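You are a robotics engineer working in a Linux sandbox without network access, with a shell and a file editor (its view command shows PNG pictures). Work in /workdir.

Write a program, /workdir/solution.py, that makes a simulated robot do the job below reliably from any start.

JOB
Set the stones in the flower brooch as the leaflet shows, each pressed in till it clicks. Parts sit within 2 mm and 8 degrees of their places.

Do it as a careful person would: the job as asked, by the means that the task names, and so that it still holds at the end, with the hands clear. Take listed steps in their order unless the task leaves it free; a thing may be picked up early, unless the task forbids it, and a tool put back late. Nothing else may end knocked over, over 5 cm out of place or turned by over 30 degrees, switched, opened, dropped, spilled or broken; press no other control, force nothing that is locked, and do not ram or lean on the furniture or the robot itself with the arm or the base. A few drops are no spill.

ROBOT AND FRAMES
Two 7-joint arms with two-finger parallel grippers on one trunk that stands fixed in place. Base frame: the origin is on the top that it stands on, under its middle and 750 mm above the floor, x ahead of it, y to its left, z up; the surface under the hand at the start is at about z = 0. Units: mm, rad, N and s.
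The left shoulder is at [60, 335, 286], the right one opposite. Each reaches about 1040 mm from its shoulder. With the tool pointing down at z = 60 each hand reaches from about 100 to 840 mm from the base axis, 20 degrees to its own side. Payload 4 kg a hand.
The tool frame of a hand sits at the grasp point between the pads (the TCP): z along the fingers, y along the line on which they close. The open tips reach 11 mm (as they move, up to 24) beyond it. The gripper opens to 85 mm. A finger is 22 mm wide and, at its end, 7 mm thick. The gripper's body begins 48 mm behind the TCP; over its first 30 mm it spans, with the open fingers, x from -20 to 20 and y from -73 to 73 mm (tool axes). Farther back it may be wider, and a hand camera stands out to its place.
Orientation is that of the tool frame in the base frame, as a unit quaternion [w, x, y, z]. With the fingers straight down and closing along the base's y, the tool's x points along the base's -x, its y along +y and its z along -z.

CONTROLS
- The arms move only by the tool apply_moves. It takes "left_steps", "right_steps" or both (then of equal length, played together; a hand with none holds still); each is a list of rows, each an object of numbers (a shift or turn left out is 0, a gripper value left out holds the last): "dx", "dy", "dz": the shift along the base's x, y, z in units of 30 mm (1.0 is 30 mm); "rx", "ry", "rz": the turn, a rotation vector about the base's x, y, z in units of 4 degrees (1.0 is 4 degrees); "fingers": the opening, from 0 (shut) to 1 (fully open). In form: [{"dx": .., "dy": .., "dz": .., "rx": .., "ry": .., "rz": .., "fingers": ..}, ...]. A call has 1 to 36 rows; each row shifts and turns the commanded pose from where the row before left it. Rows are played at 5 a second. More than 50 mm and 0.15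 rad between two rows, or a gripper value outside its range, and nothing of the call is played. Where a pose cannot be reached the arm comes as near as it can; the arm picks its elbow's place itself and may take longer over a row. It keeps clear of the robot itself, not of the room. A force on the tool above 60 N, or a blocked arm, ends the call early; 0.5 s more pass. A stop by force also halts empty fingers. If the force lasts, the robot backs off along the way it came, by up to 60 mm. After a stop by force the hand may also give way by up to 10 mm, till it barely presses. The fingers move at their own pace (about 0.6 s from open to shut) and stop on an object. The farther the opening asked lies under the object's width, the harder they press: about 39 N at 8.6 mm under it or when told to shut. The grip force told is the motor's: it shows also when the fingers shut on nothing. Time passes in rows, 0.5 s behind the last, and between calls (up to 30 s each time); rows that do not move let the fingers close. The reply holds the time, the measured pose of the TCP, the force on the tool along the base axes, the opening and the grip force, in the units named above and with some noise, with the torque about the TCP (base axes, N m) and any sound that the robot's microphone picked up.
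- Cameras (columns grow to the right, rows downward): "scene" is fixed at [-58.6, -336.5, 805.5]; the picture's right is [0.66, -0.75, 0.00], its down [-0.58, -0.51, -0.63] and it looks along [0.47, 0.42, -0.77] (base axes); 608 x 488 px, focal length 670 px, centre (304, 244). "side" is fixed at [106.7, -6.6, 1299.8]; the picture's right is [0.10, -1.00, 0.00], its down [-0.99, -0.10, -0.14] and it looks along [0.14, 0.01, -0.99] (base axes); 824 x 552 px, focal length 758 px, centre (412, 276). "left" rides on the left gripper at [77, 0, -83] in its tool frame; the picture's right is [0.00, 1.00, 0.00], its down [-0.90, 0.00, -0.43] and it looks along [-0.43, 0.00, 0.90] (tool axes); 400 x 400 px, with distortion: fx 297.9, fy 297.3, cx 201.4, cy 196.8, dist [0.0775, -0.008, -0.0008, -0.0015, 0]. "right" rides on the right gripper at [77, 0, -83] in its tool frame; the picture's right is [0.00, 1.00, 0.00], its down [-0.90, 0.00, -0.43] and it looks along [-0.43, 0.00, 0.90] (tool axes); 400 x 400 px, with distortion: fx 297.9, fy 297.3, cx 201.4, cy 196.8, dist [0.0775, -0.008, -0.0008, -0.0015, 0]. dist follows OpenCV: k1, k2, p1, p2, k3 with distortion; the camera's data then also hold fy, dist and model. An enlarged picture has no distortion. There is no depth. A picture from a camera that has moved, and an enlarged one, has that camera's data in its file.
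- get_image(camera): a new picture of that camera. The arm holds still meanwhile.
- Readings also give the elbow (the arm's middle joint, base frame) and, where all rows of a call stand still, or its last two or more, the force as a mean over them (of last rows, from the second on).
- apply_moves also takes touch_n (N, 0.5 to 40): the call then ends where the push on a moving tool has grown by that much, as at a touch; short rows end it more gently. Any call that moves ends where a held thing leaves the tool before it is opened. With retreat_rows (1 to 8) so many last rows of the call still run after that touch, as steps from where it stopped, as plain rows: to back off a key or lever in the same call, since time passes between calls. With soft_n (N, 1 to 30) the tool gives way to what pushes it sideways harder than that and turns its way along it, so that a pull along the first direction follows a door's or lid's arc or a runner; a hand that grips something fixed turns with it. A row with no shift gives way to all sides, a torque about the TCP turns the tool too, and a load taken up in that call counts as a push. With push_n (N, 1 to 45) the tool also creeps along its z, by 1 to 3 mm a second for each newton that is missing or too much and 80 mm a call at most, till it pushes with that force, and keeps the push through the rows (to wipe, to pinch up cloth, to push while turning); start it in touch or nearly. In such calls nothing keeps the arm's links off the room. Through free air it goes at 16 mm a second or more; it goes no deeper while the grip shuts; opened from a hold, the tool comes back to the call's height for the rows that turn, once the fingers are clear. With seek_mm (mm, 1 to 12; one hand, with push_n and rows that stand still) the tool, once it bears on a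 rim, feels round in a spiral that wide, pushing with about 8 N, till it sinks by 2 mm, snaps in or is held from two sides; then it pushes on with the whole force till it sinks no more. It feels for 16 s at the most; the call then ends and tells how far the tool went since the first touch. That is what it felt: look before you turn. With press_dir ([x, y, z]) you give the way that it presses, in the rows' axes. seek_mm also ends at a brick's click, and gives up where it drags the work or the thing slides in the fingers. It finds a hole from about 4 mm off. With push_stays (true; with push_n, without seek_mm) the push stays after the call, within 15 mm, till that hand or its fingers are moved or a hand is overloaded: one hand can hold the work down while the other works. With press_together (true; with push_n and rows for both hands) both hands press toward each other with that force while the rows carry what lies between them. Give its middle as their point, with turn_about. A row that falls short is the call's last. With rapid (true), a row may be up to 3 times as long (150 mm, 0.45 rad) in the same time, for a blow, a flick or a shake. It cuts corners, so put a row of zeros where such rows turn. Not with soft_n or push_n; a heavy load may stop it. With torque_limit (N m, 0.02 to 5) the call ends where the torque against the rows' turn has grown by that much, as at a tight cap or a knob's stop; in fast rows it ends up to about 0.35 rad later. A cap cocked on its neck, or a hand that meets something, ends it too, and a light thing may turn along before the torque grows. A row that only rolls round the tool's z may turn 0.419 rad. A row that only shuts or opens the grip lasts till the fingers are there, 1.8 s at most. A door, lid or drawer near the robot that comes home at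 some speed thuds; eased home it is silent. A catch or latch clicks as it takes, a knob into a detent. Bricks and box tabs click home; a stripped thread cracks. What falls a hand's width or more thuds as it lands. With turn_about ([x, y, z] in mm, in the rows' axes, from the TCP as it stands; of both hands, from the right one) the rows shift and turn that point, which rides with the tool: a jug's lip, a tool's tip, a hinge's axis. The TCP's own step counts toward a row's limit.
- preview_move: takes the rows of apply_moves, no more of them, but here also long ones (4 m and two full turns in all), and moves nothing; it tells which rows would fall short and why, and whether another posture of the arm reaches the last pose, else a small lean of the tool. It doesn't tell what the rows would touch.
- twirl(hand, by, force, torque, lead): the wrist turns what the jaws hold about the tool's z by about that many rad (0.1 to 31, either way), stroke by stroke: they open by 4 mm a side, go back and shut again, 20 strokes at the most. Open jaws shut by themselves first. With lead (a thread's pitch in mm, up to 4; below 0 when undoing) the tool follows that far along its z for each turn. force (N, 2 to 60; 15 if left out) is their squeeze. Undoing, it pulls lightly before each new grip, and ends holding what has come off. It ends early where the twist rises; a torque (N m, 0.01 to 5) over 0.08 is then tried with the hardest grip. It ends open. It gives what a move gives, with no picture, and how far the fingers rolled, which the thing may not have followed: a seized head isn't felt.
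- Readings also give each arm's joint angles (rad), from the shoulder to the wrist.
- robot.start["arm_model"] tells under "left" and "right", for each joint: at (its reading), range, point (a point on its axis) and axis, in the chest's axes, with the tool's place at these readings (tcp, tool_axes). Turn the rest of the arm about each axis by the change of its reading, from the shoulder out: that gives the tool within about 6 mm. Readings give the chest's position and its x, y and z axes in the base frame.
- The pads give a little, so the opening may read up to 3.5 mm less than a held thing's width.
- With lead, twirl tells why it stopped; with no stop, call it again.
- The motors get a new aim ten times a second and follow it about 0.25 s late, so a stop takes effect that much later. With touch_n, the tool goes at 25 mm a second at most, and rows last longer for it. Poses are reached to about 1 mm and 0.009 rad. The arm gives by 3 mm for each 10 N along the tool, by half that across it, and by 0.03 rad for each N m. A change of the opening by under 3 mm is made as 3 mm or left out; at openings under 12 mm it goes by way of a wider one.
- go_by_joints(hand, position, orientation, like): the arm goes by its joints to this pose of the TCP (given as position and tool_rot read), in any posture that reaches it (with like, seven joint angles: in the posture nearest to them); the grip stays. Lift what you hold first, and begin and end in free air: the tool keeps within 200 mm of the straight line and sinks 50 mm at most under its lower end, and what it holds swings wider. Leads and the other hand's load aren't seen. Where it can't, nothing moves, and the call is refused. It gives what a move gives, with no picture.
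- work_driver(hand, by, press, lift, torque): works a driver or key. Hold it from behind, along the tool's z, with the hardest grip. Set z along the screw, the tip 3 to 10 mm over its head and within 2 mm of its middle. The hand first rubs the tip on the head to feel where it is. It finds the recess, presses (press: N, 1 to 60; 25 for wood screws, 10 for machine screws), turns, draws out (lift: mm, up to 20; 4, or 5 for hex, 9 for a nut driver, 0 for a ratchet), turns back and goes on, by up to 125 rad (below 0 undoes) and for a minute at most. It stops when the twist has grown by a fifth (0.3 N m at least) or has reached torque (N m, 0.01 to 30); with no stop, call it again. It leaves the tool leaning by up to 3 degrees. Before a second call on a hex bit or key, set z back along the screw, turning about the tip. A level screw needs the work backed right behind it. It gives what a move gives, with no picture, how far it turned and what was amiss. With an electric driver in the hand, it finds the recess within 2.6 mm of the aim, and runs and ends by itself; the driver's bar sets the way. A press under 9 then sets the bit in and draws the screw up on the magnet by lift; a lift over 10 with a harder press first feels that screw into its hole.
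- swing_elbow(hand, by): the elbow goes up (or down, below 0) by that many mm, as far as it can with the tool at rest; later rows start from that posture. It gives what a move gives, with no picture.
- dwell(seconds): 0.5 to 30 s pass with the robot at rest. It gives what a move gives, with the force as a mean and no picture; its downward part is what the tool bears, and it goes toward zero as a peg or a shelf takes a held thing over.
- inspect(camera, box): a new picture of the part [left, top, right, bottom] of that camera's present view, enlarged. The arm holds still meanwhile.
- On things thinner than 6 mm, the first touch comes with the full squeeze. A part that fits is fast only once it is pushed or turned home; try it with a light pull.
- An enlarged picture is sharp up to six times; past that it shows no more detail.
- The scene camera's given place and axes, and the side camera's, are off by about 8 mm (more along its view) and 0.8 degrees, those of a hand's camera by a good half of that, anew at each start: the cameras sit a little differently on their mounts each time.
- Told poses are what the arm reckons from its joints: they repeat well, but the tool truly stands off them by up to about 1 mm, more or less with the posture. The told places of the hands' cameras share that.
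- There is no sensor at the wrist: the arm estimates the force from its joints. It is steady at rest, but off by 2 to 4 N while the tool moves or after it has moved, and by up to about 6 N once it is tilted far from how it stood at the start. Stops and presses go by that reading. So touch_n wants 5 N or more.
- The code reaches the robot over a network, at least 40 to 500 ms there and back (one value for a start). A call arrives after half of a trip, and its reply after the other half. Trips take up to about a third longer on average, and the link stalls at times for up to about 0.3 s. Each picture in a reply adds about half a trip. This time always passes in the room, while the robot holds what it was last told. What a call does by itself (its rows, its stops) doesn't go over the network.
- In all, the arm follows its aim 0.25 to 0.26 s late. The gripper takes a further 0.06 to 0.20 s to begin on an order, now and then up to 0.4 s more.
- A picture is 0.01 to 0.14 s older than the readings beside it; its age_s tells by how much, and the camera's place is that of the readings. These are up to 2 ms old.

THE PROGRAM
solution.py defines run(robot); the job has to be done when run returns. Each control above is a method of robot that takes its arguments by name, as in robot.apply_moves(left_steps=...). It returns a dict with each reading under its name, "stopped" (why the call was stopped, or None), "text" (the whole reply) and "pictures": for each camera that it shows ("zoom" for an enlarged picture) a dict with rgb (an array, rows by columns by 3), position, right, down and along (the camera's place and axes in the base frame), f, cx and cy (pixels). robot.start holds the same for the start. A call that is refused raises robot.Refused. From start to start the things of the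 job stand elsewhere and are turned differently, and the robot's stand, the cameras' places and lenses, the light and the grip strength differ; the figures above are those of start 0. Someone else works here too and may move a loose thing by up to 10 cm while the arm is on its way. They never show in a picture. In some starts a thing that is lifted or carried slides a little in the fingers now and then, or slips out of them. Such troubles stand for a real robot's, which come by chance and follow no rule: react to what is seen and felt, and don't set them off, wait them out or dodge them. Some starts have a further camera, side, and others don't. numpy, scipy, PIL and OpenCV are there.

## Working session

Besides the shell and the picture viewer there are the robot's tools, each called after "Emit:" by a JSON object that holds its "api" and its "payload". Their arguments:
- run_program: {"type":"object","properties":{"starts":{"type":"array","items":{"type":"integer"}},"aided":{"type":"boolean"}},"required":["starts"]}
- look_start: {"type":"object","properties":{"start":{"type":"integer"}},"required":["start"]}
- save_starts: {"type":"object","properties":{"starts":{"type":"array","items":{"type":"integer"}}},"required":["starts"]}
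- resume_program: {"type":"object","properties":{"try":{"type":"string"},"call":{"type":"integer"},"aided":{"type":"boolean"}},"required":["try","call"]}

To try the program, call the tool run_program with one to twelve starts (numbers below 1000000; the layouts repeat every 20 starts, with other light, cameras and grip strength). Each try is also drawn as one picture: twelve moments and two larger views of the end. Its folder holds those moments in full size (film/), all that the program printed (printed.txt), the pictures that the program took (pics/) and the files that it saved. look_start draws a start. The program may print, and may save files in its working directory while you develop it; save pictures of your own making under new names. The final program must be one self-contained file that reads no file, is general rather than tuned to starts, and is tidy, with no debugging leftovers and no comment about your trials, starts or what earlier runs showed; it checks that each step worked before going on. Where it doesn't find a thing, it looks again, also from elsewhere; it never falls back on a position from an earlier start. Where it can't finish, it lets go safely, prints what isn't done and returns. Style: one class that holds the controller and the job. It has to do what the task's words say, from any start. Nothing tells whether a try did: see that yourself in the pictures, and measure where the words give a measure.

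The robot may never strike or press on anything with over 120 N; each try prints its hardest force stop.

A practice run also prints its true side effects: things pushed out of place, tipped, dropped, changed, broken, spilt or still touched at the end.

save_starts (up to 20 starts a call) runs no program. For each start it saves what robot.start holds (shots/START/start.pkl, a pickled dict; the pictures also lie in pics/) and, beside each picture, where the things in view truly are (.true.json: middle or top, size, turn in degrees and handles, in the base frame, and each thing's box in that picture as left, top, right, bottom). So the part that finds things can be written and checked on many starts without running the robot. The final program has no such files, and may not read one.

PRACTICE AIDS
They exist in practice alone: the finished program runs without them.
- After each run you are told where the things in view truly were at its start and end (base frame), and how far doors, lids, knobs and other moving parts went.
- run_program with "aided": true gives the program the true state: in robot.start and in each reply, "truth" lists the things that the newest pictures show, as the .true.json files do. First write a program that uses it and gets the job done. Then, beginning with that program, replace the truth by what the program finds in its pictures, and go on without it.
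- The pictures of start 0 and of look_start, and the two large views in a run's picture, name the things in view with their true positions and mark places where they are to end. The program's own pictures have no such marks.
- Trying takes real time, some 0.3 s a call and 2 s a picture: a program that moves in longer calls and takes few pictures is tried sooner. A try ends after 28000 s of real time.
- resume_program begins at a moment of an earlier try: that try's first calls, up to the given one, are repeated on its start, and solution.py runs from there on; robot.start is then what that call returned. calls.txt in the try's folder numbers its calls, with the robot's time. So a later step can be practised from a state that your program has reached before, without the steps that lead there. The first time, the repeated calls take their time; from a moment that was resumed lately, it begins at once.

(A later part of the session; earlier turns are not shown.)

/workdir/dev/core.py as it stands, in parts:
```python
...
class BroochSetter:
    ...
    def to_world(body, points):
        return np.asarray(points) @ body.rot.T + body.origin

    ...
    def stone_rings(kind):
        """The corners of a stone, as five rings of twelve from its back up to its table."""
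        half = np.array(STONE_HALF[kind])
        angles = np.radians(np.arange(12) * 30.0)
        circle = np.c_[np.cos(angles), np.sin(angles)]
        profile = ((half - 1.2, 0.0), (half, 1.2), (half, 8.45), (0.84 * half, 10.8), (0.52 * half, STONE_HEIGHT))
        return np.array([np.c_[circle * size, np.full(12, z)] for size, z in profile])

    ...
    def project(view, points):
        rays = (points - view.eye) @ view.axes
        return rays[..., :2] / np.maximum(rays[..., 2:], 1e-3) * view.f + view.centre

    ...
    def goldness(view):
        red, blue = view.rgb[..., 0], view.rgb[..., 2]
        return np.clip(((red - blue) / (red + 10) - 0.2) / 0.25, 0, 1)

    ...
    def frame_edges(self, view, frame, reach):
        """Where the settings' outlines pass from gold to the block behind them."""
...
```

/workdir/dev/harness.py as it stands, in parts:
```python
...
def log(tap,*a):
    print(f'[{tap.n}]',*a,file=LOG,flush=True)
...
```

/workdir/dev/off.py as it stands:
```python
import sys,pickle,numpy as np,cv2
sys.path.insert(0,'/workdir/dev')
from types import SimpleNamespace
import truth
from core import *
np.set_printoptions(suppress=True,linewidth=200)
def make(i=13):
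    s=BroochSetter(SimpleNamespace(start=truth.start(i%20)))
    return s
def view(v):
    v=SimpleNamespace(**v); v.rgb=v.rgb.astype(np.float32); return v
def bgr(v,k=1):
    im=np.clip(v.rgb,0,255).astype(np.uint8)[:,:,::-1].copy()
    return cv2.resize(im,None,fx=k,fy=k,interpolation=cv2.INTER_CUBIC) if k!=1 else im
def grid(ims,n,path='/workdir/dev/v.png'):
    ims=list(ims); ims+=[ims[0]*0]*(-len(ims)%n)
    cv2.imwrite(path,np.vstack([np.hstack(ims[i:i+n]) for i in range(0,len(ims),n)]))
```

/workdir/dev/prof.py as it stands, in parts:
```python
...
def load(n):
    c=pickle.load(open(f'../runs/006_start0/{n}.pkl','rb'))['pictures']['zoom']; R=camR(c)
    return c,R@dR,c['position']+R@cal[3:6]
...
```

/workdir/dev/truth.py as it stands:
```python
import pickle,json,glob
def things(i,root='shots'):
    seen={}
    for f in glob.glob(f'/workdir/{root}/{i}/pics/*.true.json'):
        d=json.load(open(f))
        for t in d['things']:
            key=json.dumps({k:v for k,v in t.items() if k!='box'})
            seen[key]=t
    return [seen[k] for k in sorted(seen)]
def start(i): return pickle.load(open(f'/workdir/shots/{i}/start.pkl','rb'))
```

Emit:
{"api": "run_program", "payload": {"starts": [0,13,1,9], "aided": true}}

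```text
start 0: the program ran to its end; ended at 483 s after 328 calls; force stops 0; side effects: none; picture: runs/010_start0/film.png
truly, at the start (base frame, mm): petal stone middle [411.0, 174.0, 18.0], turned -179.0 degrees; petal stone middle [229.0, 121.0, 18.0], turned 142.0 degrees; petal stone middle [439.0, -156.0, 6.0], turned -138.0 degrees; petal stone middle [311.0, 155.0, 18.0], turned 45.0 degrees; petal stone middle [376.0, 58.0, 18.0], turned 108.0 degrees; petal stone middle [221.0, 181.0, 18.0], turned -54.0 degrees; centre stone middle [403.0, 3.0, 18.0], turned 171.0 degrees; leaf stone middle [124.0, -10.0, 6.0], turned 106.0 degrees; brooch leaflet middle [578.0, -57.0, 133.0], turned -91.0 degrees; brooch frame middle [286.0, -50.0, 33.0], turned -90.0 degrees; bead hank middle [593.0, 405.0, 17.0], turned 4.0 degrees; brooch work board middle [300.0, -50.0, 17.0], turned -90.0 degrees; sample bead tub middle [590.0, 450.0, 23.0], turned -86.0 degrees; bead hank middle [587.0, 495.0, 17.0], turned 4.0 degrees
truly, at the end (base frame, mm): petal stone middle [306.0, -79.0, 37.0], turned 180.0 degrees; petal stone middle [306.0, -21.0, 37.0], turned 120.0 degrees; petal stone middle [281.0, -35.0, 37.0], turned 179.0 degrees; petal stone middle [281.0, -64.0, 37.0], turned 30.0 degrees; petal stone middle [331.0, -36.0, 37.0], turned 120.0 degrees; petal stone middle [331.0, -65.0, 37.0], turned -61.0 degrees; centre stone middle [306.0, -50.0, 40.0], turned 179.0 degrees; leaf stone middle [248.0, -71.0, 37.0], turned 89.0 degrees; pink t-shirt middle [275.0, -588.0, 26.0], its own corners (two of the hem, then the upper outer ends) [[220.0, -611.0, 6.0], [246.0, -564.0, 2.0], [284.0, -621.0, 1.0], [274.0, -442.0, 7.0]], the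 middle of its top edge [315.0, -550.0, 2.0], 20% lying open; brooch frame middle [287.0, -50.0, 33.0], turned -91.0 degrees; bead hank middle [593.0, 405.0, 17.0], turned 4.0 degrees; sample bead tub middle [590.0, 450.0, 23.0], turned -86.0 degrees; brooch work board middle [300.0, -50.0, 17.0], turned -90.0 degrees; bead hank middle [587.0, 495.0, 17.0], turned 4.0 degrees; brooch leaflet middle [578.0, -57.0, 133.0], turned -91.0 degrees; spare tape roll middle [600.0, -570.0, 24.0], turned 90.0 degrees
filled 8 tries [0, 0, 0, 0, 0, 0, 0, 0]

start 13: the program ran to its end; ended at 799 s after 397 calls; force stops 0; side effects: none; picture: runs/010_start13/film.png
truly, at the start (base frame, mm): petal stone middle [364.0, -19.0, 18.0], turned 164.0 degrees; petal stone middle [178.0, -220.0, 6.0], turned 118.0 degrees; petal stone middle [436.0, -86.0, 9.0], turned -90.0 degrees; petal stone middle [293.0, 201.0, 18.0], turned 91.0 degrees; petal stone middle [360.0, -148.0, 18.0], turned 33.0 degrees; petal stone middle [223.0, -156.0, 18.0], turned 50.0 degrees; centre stone middle [399.0, 181.0, 18.0], turned 164.0 degrees; leaf stone middle [157.0, -148.0, 8.0], turned 111.0 degrees; brooch leaflet middle [567.0, 84.0, 133.0], turned -91.0 degrees; brooch frame middle [286.0, 50.0, 33.0], turned -90.0 degrees; brooch work board middle [300.0, 50.0, 17.0], turned -90.0 degrees; bead hank middle [593.0, 505.0, 17.0], turned 4.0 degrees
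truly, at the end (base frame, mm): petal stone middle [331.0, 66.0, 37.0], turned 150.0 degrees; petal stone middle [178.0, -220.0, 6.0], turned 118.0 degrees; petal stone middle [436.0, -86.0, 9.0], turned -90.0 degrees; petal stone middle [293.0, 201.0, 18.0], turned 91.0 degrees; petal stone middle [281.0, 65.0, 37.0], turned 31.0 degrees; petal stone middle [223.0, -156.0, 18.0], turned 50.0 degrees; centre stone middle [399.0, 181.0, 18.0], turned 164.0 degrees; leaf stone middle [157.0, -148.0, 8.0], turned 111.0 degrees; pink t-shirt middle [275.0, -488.0, 26.0], its own corners (two of the hem, then the upper outer ends) [[220.0, -511.0, 6.0], [246.0, -464.0, 2.0], [284.0, -521.0, 1.0], [274.0, -342.0, 7.0]], the middle of its top edge [315.0, -450.0, 2.0], 20% lying open; brooch frame middle [287.0, 51.0, 33.0], turned -89.0 degrees; brooch work board middle [300.0, 50.0, 17.0], turned -90.0 degrees; spare tape roll middle [600.0, -470.0, 24.0], turned 90.0 degrees; bead hank middle [593.0, 505.0, 17.0], turned 4.0 degrees; brooch leaflet middle [567.0, 84.0, 133.0], turned -91.0 degrees; sample bead tub middle [590.0, 550.0, 23.0], turned -86.0 degrees; bead hank middle [587.0, 595.0, 17.0], turned 4.0 degrees
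Not done: a pink stone would not go into its setting. Still to be set: pink, purple, purple, purple, amber, green.
filled 2 tries [1, 1, 16, 0, 0, 0, 0, 0]

start 1: the program ran to its end; ended at 669 s after 365 calls; force stops 0; side effects: none; picture: runs/010_start1/film.png
truly, at the start (base frame, mm): petal stone middle [409.0, 207.0, 18.0], turned 76.0 degrees; petal stone middle [268.0, 124.0, 18.0], turned -70.0 degrees; petal stone middle [324.0, -170.0, 18.0], turned -21.0 degrees; petal stone middle [409.0, 21.0, 18.0], turned 137.0 degrees; petal stone middle [445.0, 30.0, 6.0], turned -92.0 degrees; petal stone middle [270.0, 324.0, 6.0], turned -43.0 degrees; centre stone middle [356.0, 132.0, 18.0], turned -75.0 degrees; leaf stone middle [241.0, -108.0, 18.0], turned 94.0 degrees; brooch leaflet middle [577.0, 16.0, 133.0], turned -89.0 degrees; brooch frame middle [286.0, 50.0, 33.0], turned -90.0 degrees; brooch work board middle [300.0, 50.0, 17.0], turned -90.0 degrees
truly, at the end (base frame, mm): petal stone middle [283.0, 64.0, 37.0], turned 91.0 degrees; petal stone middle [308.0, 78.0, 37.0], turned -60.0 degrees; petal stone middle [308.0, 20.0, 37.0], turned -30.0 degrees; petal stone middle [283.0, 35.0, 37.0], turned 127.0 degrees; petal stone middle [333.0, 63.0, 37.0], turned -61.0 degrees; petal stone middle [333.0, 34.0, 37.0], turned 149.0 degrees; centre stone middle [308.0, 49.0, 40.0], turned -90.0 degrees; leaf stone middle [250.0, 29.0, 37.0], turned 88.0 degrees; pink t-shirt middle [275.0, -488.0, 26.0], its own corners (two of the hem, then the upper outer ends) [[220.0, -511.0, 6.0], [245.0, -464.0, 2.0], [284.0, -522.0, 1.0], [273.0, -342.0, 7.0]], the middle of its top edge [314.0, -450.0, 2.0],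 20% lying open; brooch frame middle [289.0, 49.0, 33.0], turned -90.0 degrees; brooch work board middle [300.0, 50.0, 17.0], turned -90.0 degrees; spare tape roll middle [600.0, -470.0, 24.0], turned 90.0 degrees; bead hank middle [593.0, 505.0, 17.0], turned 4.0 degrees; sample bead tub middle [590.0, 550.0, 23.0], turned -86.0 degrees; label feeder middle [331.0, -710.0, 38.0], turned -90.0 degrees; bead hank middle [587.0, 595.0, 17.0], turned 4.0 degrees
filled 8 tries [0, 0, 0, 0, 1, 1, 0, 0]

start 9: the program ran to its end; ended at 1171 s after 635 calls; force stops 0; side effects: none; picture: runs/010_start9/film.png
truly, at the start (base frame, mm): petal stone middle [453.0, 105.0, 6.0], turned -105.0 degrees; petal stone middle [272.0, -24.0, 18.0], turned -26.0 degrees; petal stone middle [344.0, -172.0, 18.0], turned 178.0 degrees; petal stone middle [457.0, 140.0, 7.0], turned 37.0 degrees; petal stone middle [397.0, -10.0, 18.0], turned 36.0 degrees; petal stone middle [302.0, 283.0, 18.0], turned 2.0 degrees; centre stone middle [291.0, 166.0, 18.0], turned 12.0 degrees; leaf stone middle [213.0, -96.0, 18.0], turned -47.0 degrees; brooch leaflet middle [561.0, -34.0, 133.0], turned -90.0 degrees; brooch frame middle [286.0, 50.0, 33.0], turned -90.0 degrees; brooch work board middle [300.0, 50.0, 17.0], turned -90.0 degrees; bead hank middle [593.0, 505.0, 17.0], turned 4.0 degrees
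truly, at the end (base frame, mm): petal stone middle [307.0, 22.0, 37.0], turned 30.0 degrees; petal stone middle [307.0, 80.0, 37.0], turned -29.0 degrees; petal stone middle [282.0, 65.0, 37.0], turned -179.0 degrees; petal stone middle [282.0, 36.0, 37.0], turned 121.0 degrees; petal stone middle [332.0, 66.0, 37.0], turned 31.0 degrees; petal stone middle [332.0, 37.0, 37.0], turned 1.0 degrees; centre stone middle [307.0, 51.0, 40.0], turned 2.0 degrees; leaf stone middle [249.0, 29.0, 37.0], turned -90.0 degrees; pink t-shirt middle [275.0, -488.0, 26.0], its own corners (two of the hem, then the upper outer ends) [[220.0, -511.0, 6.0], [246.0, -464.0, 2.0], [284.0, -521.0, 1.0], [274.0, -342.0, 7.0]], the middle of its top edge [315.0, -450.0, 2.0], 20% lying open; brooch frame middle [288.0, 51.0, 33.0], turned -89.0 degrees; brooch work board middle [300.0, 50.0, 17.0], turned -90.0 degrees; spare tape roll middle [600.0, -470.0, 24.0], turned 90.0 degrees; bead hank middle [593.0, 505.0, 17.0], turned 4.0 degrees; sample bead tub middle [590.0, 550.0, 23.0], turned -86.0 degrees; label feeder middle [331.0, -710.0, 38.0], turned -90.0 degrees; brooch leaflet middle [562.0, -34.0, 133.0], turned -90.0 degrees
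filled 8 tries [0, 1, 9, 1, 0, 2, 0, 2]
```

```bash
cd /workdir; grep -v ' cup shift\|feel' runs/010_start13/log.txt | cut -c1-200 | head -48
```

```text
[21] mount right 6 0.24 [ 0.18  0.29 -0.4 ] [-2.7  2.7  0. ] [288.86  50.32   0.32] 0.02
[21] leaflet 180.5 -0.5
[26] survey ('right',) pink[435 -85] pink[ 358 -148] pink[362 -18] purple[ 220 -159] purple[ 177 -219] green[486 -57] green[489 125] green[ 159 -146]
[47] mount left 6 0.34 [ 0.24 -0.01  0.44] [ 0.7 -3.8 -1.5] [289.34  48.98   0.88] -0.3
[47] leaflet 181.0 -0.5
[52] survey ('left',) pink[434 -92] pink[ 358 -148] pink[364 -22] purple[ 220 -159] purple[ 177 -219] green[486 -57] green[489 125] green[ 159 -146] purple[293 198] amber[399 178] green[491 105] green
[59] pose pink mid [363.6 -20.2  18.7] tilt 0 yaw 134 low 12.4 merit 84 | truth [[364.0, -19.0, 18.0], 164.0, 0] 0.2s
[60]   plan ('left', [363.6, -20.2, 16.4, 133.6, 0.0], 28.0, 'SET', [329.3, 63.1, 37.8, 209.7, 0.0], 0.0) 0.1s
[63]    pre shift [0.11 0.43 0.25] pink mid [363.7 -19.8  18.6] tilt 0 yaw 134 low 12.3 merit 84 | truth [[364.0, -19.0, 18.0], 164.0, 0]
[66]   pick [0.46 0.05 3.77] 18.1 25.0
[68]    frame True [ 0.24  0.27 -0.01] [-0.    0.    0.12] 16
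[69]    grip shift [-0.59 -1.04 -0.02] pink mid [328.9  62.5  81.9] tilt 6 yaw -152 low 74.8 merit 47 | truth [[329.0, 63.0, 82.0], -120.0, 0]
[69]   GRIP CHECK FAILED
[69]   INSERT FAILED 18.1
[73] == try 0 pink False  t=98
[81] pose pink mid [337.8 -55.8  18.8] tilt 0 yaw 165 low 12.5 merit 80 | truth [[339.0, -56.0, 18.0], 165.0, 0] 0.2s
[82]   plan ('right', [337.8, -55.8, 16.4, -134.9, 0.0], 28.0, 'SET', [329.5, 63.5, 37.8, -150.2, 0.0], 0.0) 0.1s
[85]    pre shift [-0.41  0.09  0.19] pink mid [337.4 -55.7  18.6] tilt 0 yaw 165 low 12.3 merit 83 | truth [[339.0, -56.0, 18.0], 165.0, 0]
[88]   pick [-0.33  0.06  3.76] 18.1 24.3
[90]    frame True [-0.02  0.13 -0.03] [-0.    0.01  0.03] 44
[91]    grip shift [-0.48  0.52  0.  ] pink mid [328.5  64.3  82.8] tilt 2 yaw 151 low 76.3 merit 62 | truth [[330.0, 64.0, 82.0], 150.0, 0]
[101]      apply_moves ['heard: snap']
[103] == try 0 pink True filled t=141
[110] pose pink mid [435.2 -85.8   9. ] tilt 90 yaw 90 low 0.3 merit 50 | truth [[436.0, -86.0, 9.0], -90.0, 90] 0.2s
[110]   plan None 12.5s
[110] == try 1 pink False  t=148
[116] pose pink mid [ 358.9 -147.5   19.1] tilt 0 yaw 93 low 12.9 merit 73 | truth [[360.0, -148.0, 18.0], 33.0, 0] 0.2s
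[117]   plan ('right', [358.9, -147.5, 16.5, -207.0, 0.0], 28.0, 'SET', [278.9, 64.8, 37.2, -209.9, 0.0], 0.0) 0.1s
[120]    pre shift [0.14 0.27 0.07] pink mid [ 359.  -147.2   18.5] tilt 0 yaw 93 low 12.3 merit 86 | truth [[360.0, -148.0, 18.0], 33.0, 0]
[123]   pick [-0.07  0.01  4.27] 18.1 24.0
[125]    frame True [ 0.99  1.46 -0.17] [-0.03  0.01  0.59] 130
[126]    grip shift [ 0.27 -0.36 -0.01] pink mid [278.6  65.8  81. ] tilt 1 yaw 90 low 74.6 merit 76 | truth [[280.0, 65.0, 81.0], 30.0, 0]
[138]      apply_moves ['heard: snap']
[140] == try 1 pink True filled t=203
[147] pose pink mid [435.6 -85.7   9.1] tilt 90 yaw 90 low 0.4 merit 54 | truth [[436.0, -86.0, 9.0], -90.0, 90] 0.2s
[147]   plan None 13.5s
[147] == try 2 pink False  t=209
[153] pose pink mid [435.5 -85.7   8.9] tilt 90 yaw 90 low 0.2 merit 53 | truth [[436.0, -86.0, 9.0], -90.0, 90] 0.2s
[153]   plan None 12.8s
[153] == try 2 pink False  t=226
[159] pose pink mid [435.6 -85.7   8.5] tilt 90 yaw 89 low -0.2 merit 51 | truth [[436.0, -86.0, 9.0], -90.0, 90] 0.2s
[159]   plan None 13.0s
[159] == try 2 pink False  t=243
[165] survey ('right', 0) purple[ 222 -156] purple[ 177 -219] green[485 -57] green[490 125] green[ 158 -146] purple[293 198] amber[398 178] green[491 105] green[486 -76] amber[483 122] green[494 140] 
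[171] survey ('left', 0) purple[ 222 -156] purple[ 177 -219] green[485 -57] green[490 125] green[ 158 -146] purple[293 199] amber[399 178] green[493 105] green[485 -75] amber[483 122] green[494 140] p
[180] pose pink mid [434.9 -86.    8.6] tilt 93 yaw 99 low -0.2 merit 44 | truth [[436.0, -86.0, 9.0], -90.0, 90] 0.2s
[180]   plan None 14.1s
[180] == try 2 pink False  t=292
```

```bash
cd /workdir; grep -v ' cup shift\|feel\|survey\|snap' runs/010_start9/log.txt | cut -c1-190 | head -130
```

```text
[21] mount right 6 0.13 [-0.08 -0.12 -0.31] [-2.   0.6 -9.8] [288.79  50.25   0.15] -0.02
[21] leaflet 176.0 -0.5
[47] mount left 6 0.49 [-0.04  0.   -0.39] [-0.2  4.8 -4.9] [290.63  48.52   1.6 ] 0.26
[47] leaflet 175.5 -0.5
[59] pose pink mid [397.5 -10.8  20. ] tilt 0 yaw -53 low 13.7 merit 80 | truth [[397.0, -10.0, 18.0], 36.0, 0] 0.2s
[60]   plan ('left', [397.5, -10.8, 16.8, 36.7, 0.0], 28.0, 'SET', [330.5, 63.1, 38.5, 30.3, 0.0], 0.0) 0.1s
[63]    pre shift [0.32 0.13 0.28] pink mid [397.8 -10.7  19. ] tilt 0 yaw -53 low 12.7 merit 86 | truth [[397.0, -10.0, 18.0], 36.0, 0]
[66]   pick [-0.59 -0.03  4.44] 18.0 17.7
[68]    frame True [-0.17  0.34 -0.17] [ 0.   -0.01 -0.04] 118
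[69]    grip shift [ 0.26 -0.8  -0.  ] pink mid [331.2  63.   82.5] tilt 1 yaw -59 low 76.1 merit 81 | truth [[331.0, 64.0, 82.0], 30.0, 0]
[83] == try 0 pink True filled t=135
[90] pose pink mid [452.9 103.    7.6] tilt 180 yaw 165 low 1.3 merit 45 | truth [[453.0, 105.0, 6.0], -105.0, 180] 0.2s
[93]     preview: right hand would fall short: row 8, 9, 10 (row 8: joint 4 at its end (1 is at the shoulder); short by 9.0 mm and 0.07 rad; another posture of the arm 
[94]   plan ('right', [456.0, 102.1, 9.1, -15.3, -45.0], 23.5, 'PUT', [220.2, 153.2, 21.4, -15.0, 45.0], 10.1) 1.0s
[97]    pre shift [0.22 0.44 0.3 ] pink mid [453.2 103.4   6.9] tilt 180 yaw 165 low 0.6 merit -0 | truth [[453.0, 105.0, 6.0], -105.0, 180]
[97]   pick FAILED 24.0 0.1
[97] == try 1 pink False  t=164
[104] pose pink mid [ 343.  -171.7   18.8] tilt 0 yaw 148 low 12.5 merit 79 | truth [[344.0, -172.0, 18.0], 178.0, 0] 0.2s
[105]   plan ('right', [343.0, -171.7, 16.4, -31.9, 0.0], 28.0, 'SET', [280.5, 63.2, 38.3, -29.8, 0.0], 0.0) 0.1s
[108]    pre shift [ 0.11 -0.02  0.14] pink mid [ 343.2 -171.7   18.5] tilt 0 yaw 148 low 12.3 merit 96 | truth [[344.0, -172.0, 18.0], 178.0, 0]
[111]   pick [-0.17  0.02  4.27] 18.0 17.5
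[113]    frame True [ 0.09 -0.58  0.  ] [ 0.01 -0.01 -0.07] 60
[114]    grip shift [ 0.01 -0.29  0.  ] pink mid [280.6  62.5  82.6] tilt 1 yaw 150 low 76.2 merit 67 | truth [[281.0, 63.0, 82.0], 180.0, 1]
[128] == try 1 pink True filled t=219
[135] pose pink mid [452.3 102.9   7.3] tilt 180 yaw -15 low 1.0 merit 48 | truth [[453.0, 105.0, 6.0], -105.0, 180] 0.2s
[137]     preview: right hand would fall short: row 8, 9, 10, 11 (row 8: joint 4 at its end (1 is at the shoulder); short by 7.0 mm and 0.052 rad; another posture of the
[138]     preview: right hand would fall short: row 8, 9, 10 (row 8: joint 4 at its end (1 is at the shoulder); short by 17.0 mm and 0.105 rad; another posture of the ar
[139]   plan ('right', [455.4, 102.1, 9.0, -195.2, 45.0], 23.5, 'PUT', [220.2, 153.2, 21.4, -195.0, -45.0], 10.1) 0.9s
[142]    pre shift [0.33 0.78 0.04] pink mid [452.7 103.7   6.6] tilt 180 yaw -15 low 0.3 merit 5 | truth [[453.0, 105.0, 6.0], -105.0, 180]
[142]   pick FAILED 24.0 0.0
[142] == try 2 pink False  t=248
[149] pose pink mid [452.4 102.7   7.6] tilt 180 yaw -15 low 1.4 merit 48 | truth [[453.0, 105.0, 6.0], -105.0, 180] 0.2s
[151]     preview: right hand would fall short: row 8, 9, 10 (row 8: joint 4 at its end (1 is at the shoulder); short by 18.0 mm and 0.122 rad; another posture of the ar
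[152]     preview: right hand would fall short: row 8, 9, 10, 11, 12, 13 (row 8: joint 4 at its end (1 is at the shoulder); short by 5.0 mm and 0.035 rad; another postur
[153]   plan ('right', [455.5, 101.8, 9.1, -15.4, -45.0], 23.5, 'PUT', [220.2, 153.2, 21.4, -15.0, 45.0], 10.2) 0.9s
[155]    pre shift [0.17 0.23 0.36] pink mid [452.6 102.9   7. ] tilt 180 yaw -15 low 0.7 merit -4 | truth [[453.0, 105.0, 6.0], -105.0, 180]
[155]   pick FAILED 24.0 0.1
[155] == try 2 pink False  t=276
[162] pose pink mid [452.4 102.6   7.7] tilt 180 yaw -105 low 1.4 merit 48 | truth [[453.0, 105.0, 6.0], -105.0, 180] 0.2s
[164]     preview: right hand would fall short: row 8, 9, 10 (row 8: joint 4 at its end (1 is at the shoulder); short by 18.0 mm and 0.122 rad; another posture of the ar
[165]   plan ('right', [455.3, 101.5, 9.1, -200.7, 45.0], 23.4, 'PUT', [220.2, 153.2, 21.4, -195.0, -45.0], 10.2) 0.9s
[167]    pre shift [0.36 0.49 0.05] pink mid [452.7 103.1   6.7] tilt 180 yaw -105 low 0.4 merit 3 | truth [[453.0, 105.0, 6.0], -105.0, 180]
[167]   pick FAILED 24.0 0.0
[167] == try 2 pink False  t=305
[185] pose pink mid [452.7 102.8   7.5] tilt 180 yaw 165 low 1.2 merit 48 | truth [[453.0, 105.0, 6.0], -105.0, 180] 0.2s
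[187]   plan ('right', [455.7, 102.0, 9.1, -195.2, 45.0], 23.5, 'PUT', [220.2, 153.2, 21.4, -195.0, -45.0], 10.1) 0.8s
[190]    pre shift [0.36 0.82 0.06] pink mid [453.  103.7   6.6] tilt 179 yaw 165 low 0.3 merit 5 | truth [[453.0, 105.0, 6.0], -105.0, 180]
[190]   pick FAILED 24.0 0.0
[190] == try 2 pink False  t=358
[208] pose pink mid [452.9 103.1  10.2] tilt 0 yaw 165 low 3.9 merit 48 | truth [[453.0, 105.0, 6.0], -105.0, 180] 0.2s
[209]   plan ('left', [453.0, 103.1, 8.2, 14.8, 0.0], 28.0, 'SET', [303.8, 20.9, 37.0, 89.9, 0.0], 0.0) 0.1s
[212]    pre shift [0.08 1.25 0.27] pink mid [453.  104.4  10.5] tilt 1 yaw 165 low 4.0 merit 33 | truth [[453.0, 105.0, 6.0], -105.0, 180]
[215]   pick [-0.44 -0.13  5.15] 18.0 17.6
[217]    frame True [-0.86 -0.59 -0.02] [ 0.01  0.01 -0.19] 65
[218]    grip shift [-0.35 -0.17 -0.  ] pink mid [303.3  21.4  79.9] tilt 2 yaw -123 low 73.4 merit 12 | truth [[303.0, 21.0, 76.0], -31.0, 180]
[234]   PRESS FAILED
[234] == try 2 pink False  t=453
[241] pose pink mid [304.8  18.5  41. ] tilt 3 yaw -150 low 34.4 merit 38 | truth [[305.0, 20.0, 37.0], -30.0, 180] 0.2s
[251]   PRESS FAILED
[252]   plan ('left', [304.7, 18.8, 40.1, 89.7, 0.0], 28.1, 'SET', [304.8, 19.2, 39.5, 90.1, 0.0], 0.0) 0.1s
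[255]    pre shift [ 0.15 -0.05  0.02] pink mid [304.9  18.4  41. ] tilt 3 yaw -150 low 34.3 merit 44 | truth [[305.0, 20.0, 37.0], -30.0, 180]
[258]   pick [0.13 0.1  5.44] 18.0 17.1
[260]    frame True [-0.94 -0.61  0.  ] [ 0.    0.01 -0.19] 64
[261]    grip shift [-0.79  0.58  0.01] pink mid [303.8  19.5  82. ] tilt 2 yaw -151 low 75.5 merit 35 | truth [[304.0, 21.0, 79.0], -30.0, 180]
[277]   PRESS FAILED
[277] == try 2 pink False  t=537
[284] pose pink mid [304.6  19.2  38.3] tilt 179 yaw -90 low 31.9 merit 41 | truth [[304.0, 21.0, 37.0], -30.0, 180] 0.3s
[285]   plan ('left', [304.6, 22.4, 40.8, 90.4, -45.0], 28.0, 'PUT', [341.4, -126.3, 21.4, 45.0, 45.0], 11.2) 1.1s
[288]    pre shift [0.23 0.03 0.01] pink mid [304.9  19.2  38.3] tilt 179 yaw -90 low 32.0 merit 44 | truth [[304.0, 21.0, 37.0], -30.0, 180]
[290] MOVE FAILED left [305.5 -20.2  83.4  90.4 -44.5] at [304.5 -17.4  80.3  90.3 -44.9] [1.161, 1.07, -0.016, 1.075, 0.286, 1.737, 0.33]
[290]   pick FAILED 28.4 0.0
[290] == try 2 pink False  t=556
[297] pose pink mid [304.6  19.1  38.2] tilt 179 yaw 30 low 31.9 merit 39 | truth [[304.0, 21.0, 37.0], -30.0, 180] 0.2s
[298]   plan ('left', [304.8, 22.3, 40.7, 85.8, -45.0], 27.9, 'PUT', [301.4, -126.4, 21.4, 30.0, 45.0], 10.9) 0.9s
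[301]    pre shift [0.07 0.1  0.23] pink mid [304.7  19.2  38.4] tilt 179 yaw 30 low 32.2 merit 39 | truth [[304.0, 21.0, 37.0], -30.0, 180]
[303]   pick FAILED 28.4 0.0
[303] == try 2 pink False  t=577
[310] pose pink mid [304.7  19.   37.9] tilt 179 yaw 180 low 31.6 merit 38 | truth [[304.0, 21.0, 37.0], -30.0, 180] 0.2s
[311]   plan ('left', [304.7, 19.7, 38.1, 86.1, -30.0], 28.0, 'PUT', [341.1, -56.3, 22.3, 60.0, 52.0], 10.8) 1.0s
[314]    pre shift [0.11 0.25 0.37] pink mid [304.8  19.2  38.3] tilt 179 yaw -180 low 32.0 merit 39 | truth [[304.0, 21.0, 37.0], -30.0, 180]
[316]      apply_moves ['stopped in row 2 (left hand): the held thing left the tool; the commanded pose is now the measured one']
[318]   pick FAILED 24.0 0.1
[318] == try 2 pink False  t=601
[325] pose pink mid [306.9  22.7  41.2] tilt 152 yaw -115 low 33.5 merit 17 | truth [[306.0, 25.0, 39.0], -20.0, 136] 0.2s
[326]   plan ('left', [305.1, 18.6, 40.7, 65.3, 20.0], 23.5, 'PUT', [341.1, -56.3, 20.4, 45.0, -38.0], 9.3) 0.6s
[329]    pre shift [-0.27  0.67  0.1 ] pink mid [306.7  23.4  41.3] tilt 152 yaw -115 low 33.6 merit 10 | truth [[306.0, 25.0, 39.0], -20.0, 136]
[332]   pick [ 0.5   0.02 -6.23] 17.6 17.7
[336] == try 2 pink True  t=632
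[344] pose pink mid [341.1 -53.6  21.8] tilt 90 yaw -179 low 13.0 merit 65 | truth [[342.0, -54.0, 21.0], 0.0, 90] 0.2s
[345]   plan ('right', [341.1, -56.5, 18.4, -89.4, -30.0], 27.5, 'PUT', [218.8, 155.3, 18.9, -45.0, 38.0], 3.8) 0.3s
[348]    pre shift [-0.13 -0.16  0.47] pink mid [341.  -53.7  21.5] tilt 89 yaw 178 low 12.7 merit 83 | truth [[342.0, -54.0, 21.0], 0.0, 90]
[351]   pick [-4.43 -0.06 -0.07] 17.2 17.5
[355] == try 2 pink True  t=670
[362] pose pink mid [220.8 152.7  19.1] tilt 0 yaw 150 low 12.8 merit 69 | truth [[222.0, 153.0, 18.0], 60.0, 0] 0.3s
[363]   plan ('right', [222.8, 149.2, 16.5, -60.4, 0.0], 28.0, 'SET', [304.7, 15.2, 38.5, -89.9, 0.0], 0.0) 0.1s
[366]    pre shift [-0.08 -0.12  0.08] pink mid [220.7 152.6  18.6] tilt 0 yaw 150 low 12.3 merit 87 | truth [[222.0, 153.0, 18.0], 60.0, 0]
[369]   pick [3.61 0.03 4.14] 18.0 17.4
[371]    frame True [0.43 1.93 0.12] [-0.04  0.03  1.51] 105
[372]    grip shift [-0.93 -0.05 -0.  ] pink mid [303.6  19.   82.8] tilt 2 yaw 121 low 76.3 merit 73 | truth [[305.0, 19.0, 82.0], 30.0, 0]
[384] == try 2 pink True filled t=716
[388] EXAMINE FAILED purple [272. -23.  19.] 0.0
[388] == try 3 purple False  t=722
[394] pose purple mid [332.5 -26.   19. ] tilt 0 yaw -145 low 12.7 merit 81 | truth [[334.0, -26.0, 18.0], -25.0, 0] 0.2s
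[395]   plan ('right', [332.1, -22.0, 16.5, -85.0, 0.0], 28.0, 'SET', [303.4, 84.9, 37.2, -88.5, 0.0], 0.0) 0.1s
[398]    pre shift [ 0.04 -0.21  0.18] purple mid [332.5 -26.2  18.6] tilt 0 yaw -145 low 12.3 merit 85 | truth [[334.0, -26.0, 18.0], -25.0, 0]
[401]   pick [-3.94  0.    3.5 ] 18.0 17.1
[403]    frame True [0.67 2.22 0.05] [-0.02  0.03  1.7 ] 28
[404]    grip shift [-0.73 -0.12  0.  ] purple mid [302.6  80.8  81.5] tilt 2 yaw -148 low 75.0 merit 55 | truth [[304.0, 81.0, 81.0], -28.0, 0]
[418] == try 3 purple True filled t=774
[426] pose purple mid [456.6 140.9   7.3] tilt 171 yaw -83 low 0.4 merit 48 | truth [[458.0, 140.0, 7.0], 37.0, 171] 0.3s
[427]   plan ('right', [459.3, 140.4, 9.9, -189.1, 52.0], 27.9, 'PUT', [218.8, 155.3, 19.9, -195.0, -45.0], 11.4) 2.8s
[430]    pre shift [-0.42  0.15 -0.17] purple mid [456.1 141.1   6.8] tilt 171 yaw -83 low -0.1 merit 51 | truth [[458.0, 140.0, 7.0], 37.0, 171]
[433]   pick [ 1.24  0.54 -5.43] 17.6 17.7
[437] == try 4 purple True  t=820
[444] pose purple mid [216.4 156.4  20.7] tilt 90 yaw 69 low 12.0 merit 56 | truth [[218.0, 156.0, 21.0], 70.0, 90] 0.2s
[445]   plan ('right', [213.1, 157.6, 14.8, -19.9, -10.0], 27.4, 'PUT', [218.8, 190.3, 21.6, -15.0, 52.0], 3.3) 0.2s
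[448]    pre shift [ 0.09 -0.21  0.23] purple mid [216.5 156.2  20.9] tilt 90 yaw 71 low 12.2 merit 77 | truth [[218.0, 156.0, 21.0], 70.0, 90]
[451]   pick [-10.71   0.    -3.87] 17.2 17.7
[455] == try 4 purple True  t=856
[462] pose purple mid [228.9 188.2  18.7] tilt 0 yaw -30 low 12.4 merit 78 | truth [[230.0, 188.0, 18.0], 120.0, 0] 0.3s
[463]   plan ('right', [225.4, 186.2, 16.4, -150.4, 0.0], 28.0, 'SET', [276.6, 35.3, 37.1, -148.3, 0.0], 0.0) 0.1s
[466]    pre shift [-0.28  0.35  0.09] purple mid [228.7 188.5  18.5] tilt 0 yaw -30 low 12.2 merit 84 | truth [[230.0, 188.0, 18.0], 120.0, 0]
[469]   pick [4.32 0.04 3.56] 18.0 17.2
[471]    frame True [ 0.59  2.21 -0.01] [0.   0.03 1.61] 89
[472]    grip shift [-0.4   1.16 -0.01] purple mid [279.5  38.1  81.4] tilt 3 yaw -27 low 74.8 merit 55 | truth [[281.0, 38.0, 81.0], 121.0, 1]
[486] == try 4 purple True filled t=912
[487]     preview: right hand would fall short: row 9 (row 9: the arm would meet the other arm; short by 5.0 mm and 0.0 rad; no clear posture reaches the last pose from 
[488]     preview: right hand would fall short: row 10 (row 10: the arm would meet the other arm; short by 17.0 mm and 0.0 rad; no clear posture reaches the last pose fr
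[494] MOVE FAILED right [ 310.6  299.9   79.  -120.    15. ] at [ 303.6  289.5   74.3 -119.7   17.8] [1.052, 0.85, -0.314, 1.354, 0.454, 0.696, -0.485]
[494] TRAVEL FAILED right [ 310.6  299.9   79.  -120.    15. ] from [ 303.6  289.5   74.3 -119.7   17.8]
```

```bash
cd /workdir/dev; cat > show.py <<'E'
from off import *
# python3 show.py N dumpfile... : draws the fitted wireframes on the dumped views
def wire(s,im,v,st,kind,col):
    R=s.stone_rings(kind); P=s.project(v,s.to_world(st,R))
    for ring in P:
        for p in ring: cv2.circle(im,tuple(int(round(x)) for x in p),1,col,-1)
ims=[]
s=make(0)
for f in sys.argv[2:]:
    d=pickle.load(open(f,'rb'))
    for v in d['views']:
        v=view(v); im=bgr(v)
        if d.get('out') is not None: wire(s,im,v,d['out'],d['kind'],(0,255,0))
        if 'ok' in d:
            s.frame=d['frame']; s.block=d['block']
            for c,fl in zip(s.cups,d['filled']): c.filled=fl
            v.gold=s.goldness(v); p,n,o,w=s.frame_edges(v,s.frame,0.8)
            for q,ww in zip(s.project(v,p),w): cv2.circle(im,tuple(int(round(x)) for x in q),1,(0,255,0) if ww>.3 else (0,0,255),-1)
        im=cv2.resize(im,(400,400)); cv2.putText(im,f.split('_start')[-1][:-4],(5,18),0,.55,(0,255,255),2); ims.append(im)
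grid(ims,int(sys.argv[1]))
E
R=../runs/010_start; python3 show.py 4 ${R}9/d0090_pose.pkl ${R}9/d0097_pre.pkl ${R}9/d0142_pre.pkl ${R}9/d0208_pose.pkl ${R}9/d0212_pre.pkl ${R}9/d0218_grip.pkl ${R}13/d0069_grip.pkl ${R}13/d0068_frame.pkl ${R}13/d0090_frame.pkl ${R}9/d0403_frame.pkl
```

```text
(no output)
```

View /workdir/dev/v.png

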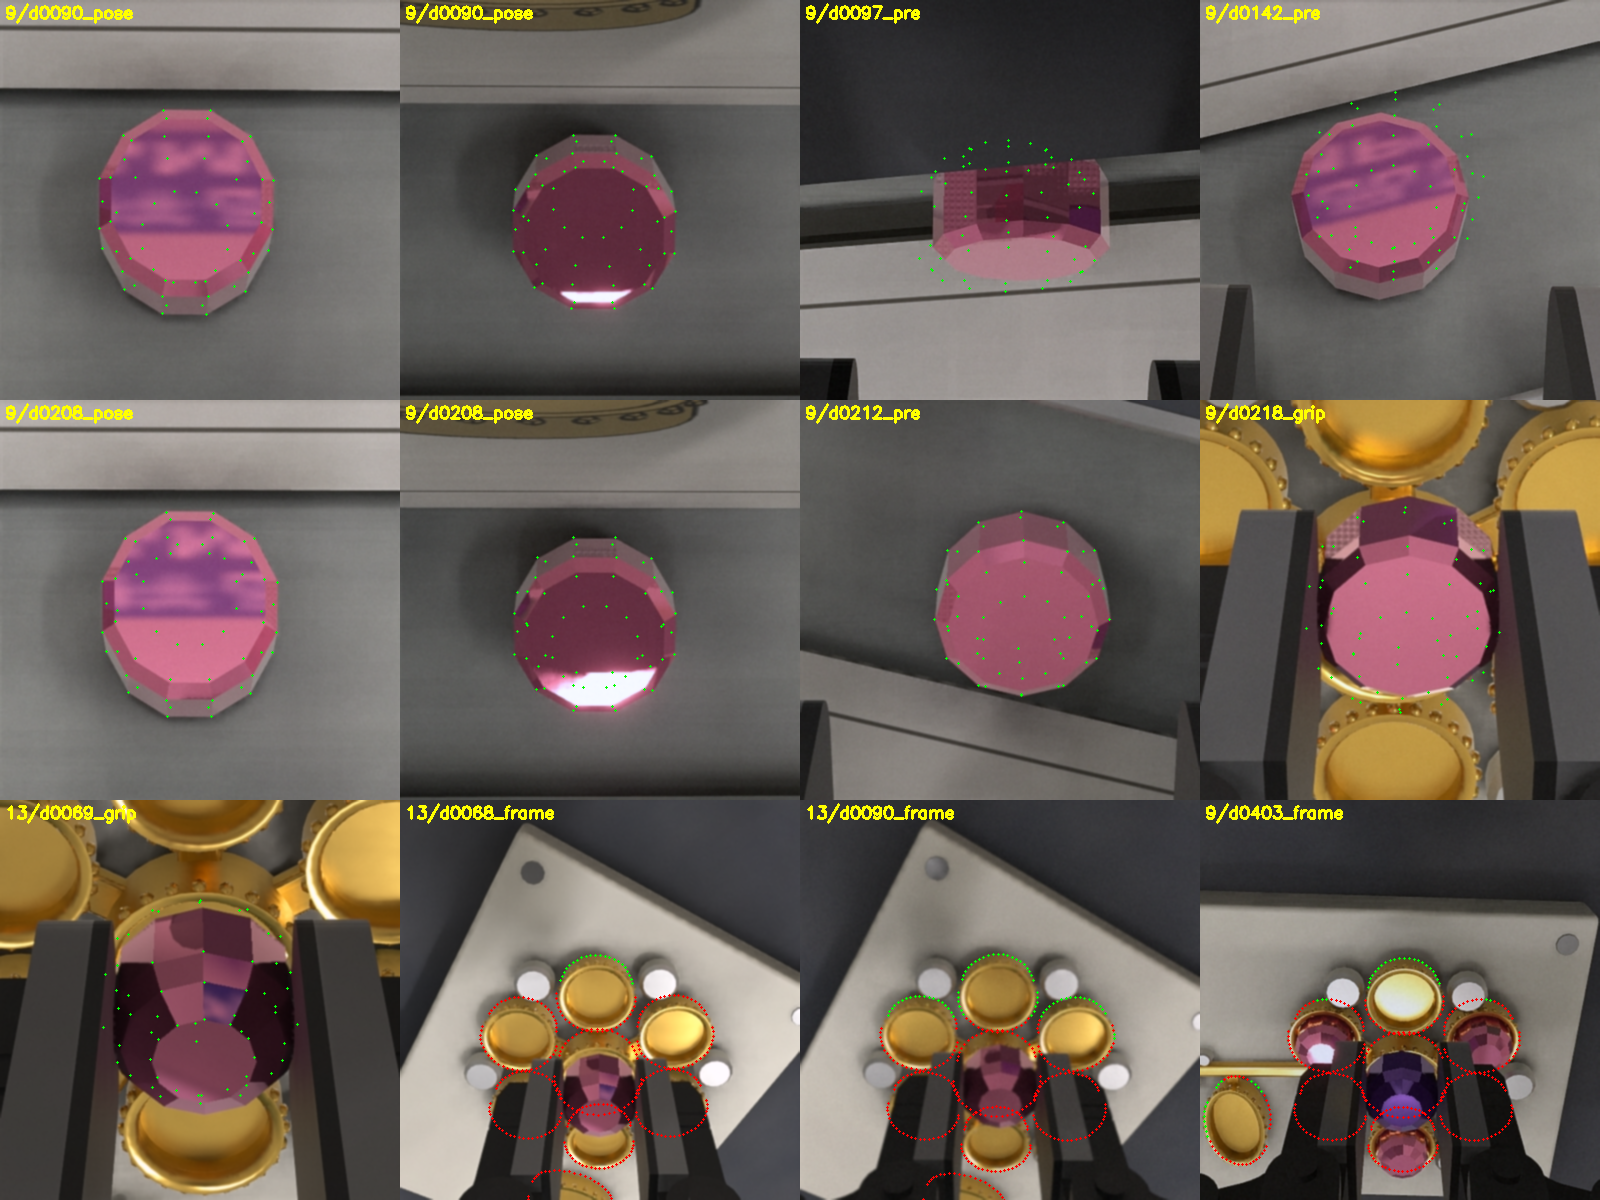

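```bash
cd /workdir; for s in 0 1 9 13; do echo "-- $s"; grep mount runs/010_start$s/log.txt | cut -c1-100; python3 - <<E
import re
hand=None
for l in open('runs/010_start$s/log.txt'):
    m=re.search(r"plan \('(\w+)'",l)
    if m: hand=m.group(1); print();print(hand,end=' ')
    if ' pick [' in l: print('held',l.split('pick')[1].split(']')[0]+']',end=' ')
    m=re.search(r'feel (6|24|34|40).0 left .* z ([\d.]+)',l)
    if m: print(m.group(1)+':'+m.group(2),end=' ')
    if 'snap' in l: print('SNAP',end=' ')
    if 'grip shift' in l: print('gs',l.split('shift')[1].split(']')[0]+']',end=' ')
print()
E
done 2>&1 | grep -v '^right $\|^left $' | cut -c1-150 | head -70; grep -B12 'try . purple False' runs/010_start1/log.txt | grep -v 'cup shift' | cut -c1-200 | head -30
```

```text
-- 0
[21] mount right 6 0.19 [0.16 0.05 0.37] [-0.8  4.4 -7.9] [289.51 -50.25   0.03] -0.09
[47] mount left 6 0.23 [-0.24 -0.2   0.1 ] [-6.4 -2.2 -1.3] [291.03 -50.42  -0.28] 0.14

left held  [ 0.19 -0.    4.09] gs  [0.98 0.18 0.01] 6:36.0 SNAP 24:43.2 
right held  [-7.06  0.04  2.09] 6:15.6 
right held  [0.43 0.   4.1 ] gs  [-0.42 -0.37  0.  ] 6:36.7 24:44.7 SNAP 34:43.4 
left held  [ 0.1  -0.02  4.44] gs  [0.62 0.4  0.01] 6:36.9 SNAP 24:43.5 
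right held  [-3.47 -0.04  4.16] gs  [-0.72 -0.31  0.  ] 6:37.2 24:44.7 SNAP 34:43.5 
right held  [3.66 0.03 3.7 ] gs  [-0.07  0.6  -0.01] 6:36.5 SNAP 24:43.6 
right held  [-4.47 -0.02  3.8 ] gs  [-0.1  -0.24  0.  ] 6:36.4 SNAP 24:43.7 
right held  [0.33 0.01 5.03] gs  [ 0.49 -0.   -0.01] 6:40.7 SNAP 24:46.5 
right held  [ 6.62 -0.05  1.83] 6:16.1 
right held  [-0.45  0.02  4.4 ] gs  [-0.57 -0.31  0.  ] 6:37.1 SNAP 24:43.4 
-- 1
[22] mount right 6 0.15 [-0.14 -0.13 -0.37] [3.  0.6 1.2] [289.26  49.19   0.07] -0.09
[48] mount left 6 0.21 [-0.03  0.02 -0.21] [1.5 2.7 1.9] [290.82  49.95   0.24] 0.06

left held  [0.29 0.09 4.24] gs  [ 0.21 -0.85 -0.01] 6:36.8 SNAP 24:43.6 
left held  [-0.19 -0.01  4.58] gs  [ 0.65  0.36 -0.01] 6:37.0 SNAP 24:43.8 
right held  [-0.37  0.05  4.03] gs  [-0.69 -0.19  0.  ] 6:37.1 24:44.6 SNAP 34:43.7 
right held  [-3.04  0.01  3.63] gs  [-0.6  -0.65  0.01] 6:37.1 24:44.6 SNAP 34:43.5 
left held  [-4.06 -0.01  3.78] gs  [ 0.07 -0.81 -0.01] 6:36.9 SNAP 24:43.5 
right held  [-2.31  0.   -7.28] 6:19.0 
right held  [-10.97  -0.03  -3.88] 6:21.5 
right held  [-4.48 -0.01  3.93] gs  [-0.08 -0.5  -0.  ] 6:36.8 SNAP 24:43.5 
left held  [ 0.07 -0.04  5.12] gs  [1.21 0.   0.01] 6:40.7 SNAP 24:46.5 
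left held  [-0.09 -0.    4.11] gs  [ 0.83 -0.42 -0.01] 6:37.0 24:44.8 34:44.5 SNAP 40:43.5 
-- 9
[21] mount right 6 0.13 [-0.08 -0.12 -0.31] [-2.   0.6 -9.8] [288.79  50.25   0.15] -0.02
[47] mount left 6 0.49 [-0.04  0.   -0.39] [-0.2  4.8 -4.9] [290.63  48.52   1.6 ] 0.26

left held  [-0.59 -0.03  4.44] gs  [ 0.26 -0.8  -0.  ] 6:37.2 24:45.3 SNAP 34:44.2 
right held  [-0.17  0.02  4.27] gs  [ 0.01 -0.29  0.  ] 6:37.5 24:44.6 SNAP 34:43.5 
left held  [-0.44 -0.13  5.15] gs  [-0.35 -0.17 -0.  ] 6:39.4 24:43.9 34:44.2 40:44.1 24:44.2 34:44.0 40:44.1 
left held  [0.13 0.1  5.44] gs  [-0.79  0.58  0.01] 6:39.5 24:44.0 34:43.9 40:44.1 
left held  [ 0.5   0.02 -6.23] 6:20.4 
right held  [-4.43 -0.06 -0.07] 6:18.9 
right held  [3.61 0.03 4.14] gs  [-0.93 -0.05 -0.  ] 6:37.2 SNAP 24:43.5 
right held  [-3.94  0.    3.5 ] gs  [-0.73 -0.12  0.  ] 6:36.2 24:44.5 SNAP 34:43.4 
right held  [ 1.24  0.54 -5.43] 6:19.8 
right held  [-10.71   0.    -3.87] 6:22.9 
right held  [4.32 0.04 3.56] gs  [-0.4   1.16 -0.01] 6:35.8 24:44.7 SNAP 34:43.5 
left held  [-4.55 -0.08  4.23] gs  [-0.21 -0.25 -0.  ] 6:36.9 SNAP 24:44.3 
right held  [-0.55  0.01  4.76] gs  [-0.63  0.56 -0.02] 6:41.0 SNAP 24:46.5 
left held  [-0.35 -0.05  4.16] gs  [-0.51 -0.48 -0.01] 6:42.7 SNAP 24:44.2 
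-- 13
[21] mount right 6 0.24 [ 0.18  0.29 -0.4 ] [-2.7  2.7  0. ] [288.86  50.32   0.32] 0.02
[47] mount left 6 0.34 [ 0.24 -0.01  0.44] [ 0.7 -3.8 -1.5] [289.34  48.98   0.88] -0.3

left held  [0.46 0.05 3.77] gs  [-0.59 -1.04 -0.02] 6:15.5 
right held  [-0.33  0.06  3.76] gs  [-0.48  0.52  0.  ] 6:36.6 SNAP 24:43.4 
right held  [-0.07  0.01  4.27] gs  [ 0.27 -0.36 -0.01] 6:36.9 24:44.7 SNAP 34:43.5 
[160]    grip shift [-0.6  -0.65  0.01] purple mid [303.8  76.   81.5] tilt 2 yaw 89 low 75.0 merit 52 | truth [[304.0, 76.0, 81.0], -62.0, 0]
[162]      feel 8.0 left 0.0 off [ 0.6   0.23 -0.35] z 40.7 [-1.2, 0.6, 2.5]
[163]      feel 6.0 left 6.1 off [-0.1   1.    6.05] z 37.1 [-3.8, -0.8, 3.5]
[169]      feel 8.0 left 0.0 off [ 0.17 -0.23  0.17] z 47.4 [-1.0, 0.0, 0.7]
[170]      feel 24.0 left 19.4 off [ 0.77  0.97 19.37] z 44.6 [-2.3, 0.7, 1.7]
[172]      apply_moves ['heard: snap']
[172]      feel 34.0 left 18.3 off [-0.13  0.27 18.27] z 43.5 [-2.4, 0.3, 2.7]
[174] == try 3 purple True filled t=314
[179] EXAMINE FAILED purple [410.  21.  19.] 0.0
[179] == try 4 purple False  t=324
--
[205]      apply_moves ['heard: snap']
[205]      feel 24.0 left 18.3 off [ 0.67 -0.42 18.25] z 43.5 [1.0, 0.8, 2.1]
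[207] == try 4 purple True filled t=371
[209]     preview: right hand would fall short: row 20 (row 20: the arm would meet the other arm; short by 27.0 mm and 0.0 rad; no clear posture reaches the last pose fr
[210]     preview: right hand would fall short: row 21 (row 21: the arm would meet the other arm; short by 20.0 mm and 0.0 rad; no clear posture reaches the last pose fr
[211]     preview: right hand would fall short: row 20 (row 20: the arm would meet the other arm; short by 27.0 mm and 0.0 rad; no clear posture reaches the last pose fr
[212]     preview: right hand would fall short: row 20 (row 20: the arm would meet the other arm; short by 25.0 mm and 0.0 rad; no clear posture reaches the last pose fr
[213]     preview: right hand would fall short: row 20 (row 20: the arm would meet the other arm; short by 25.0 mm and 0.0 rad; no clear posture reaches the last pose fr
[214]     preview: right hand would fall short: row 21 (row 21: the arm would meet the other arm; short by 17.0 mm and 0.0 rad; no clear posture reaches the last pose fr
[220] MOVE FAILED right [265.2 329.3  69.9 -45.   28. ] at [289.  319.4  70.8 -49.6  35.3] [0.679, 1.08, -0.627, 1.164, -0.068, 0.805, 1.365]
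[220] TRAVEL FAILED right [265.2 329.3  69.9 -45.   28. ] from [289.  319.4  70.8 -49.6  35.3]
[220] EXAMINE FAILED purple [269. 325.   7.] 0.0
[220] == try 5 purple False  t=388
```

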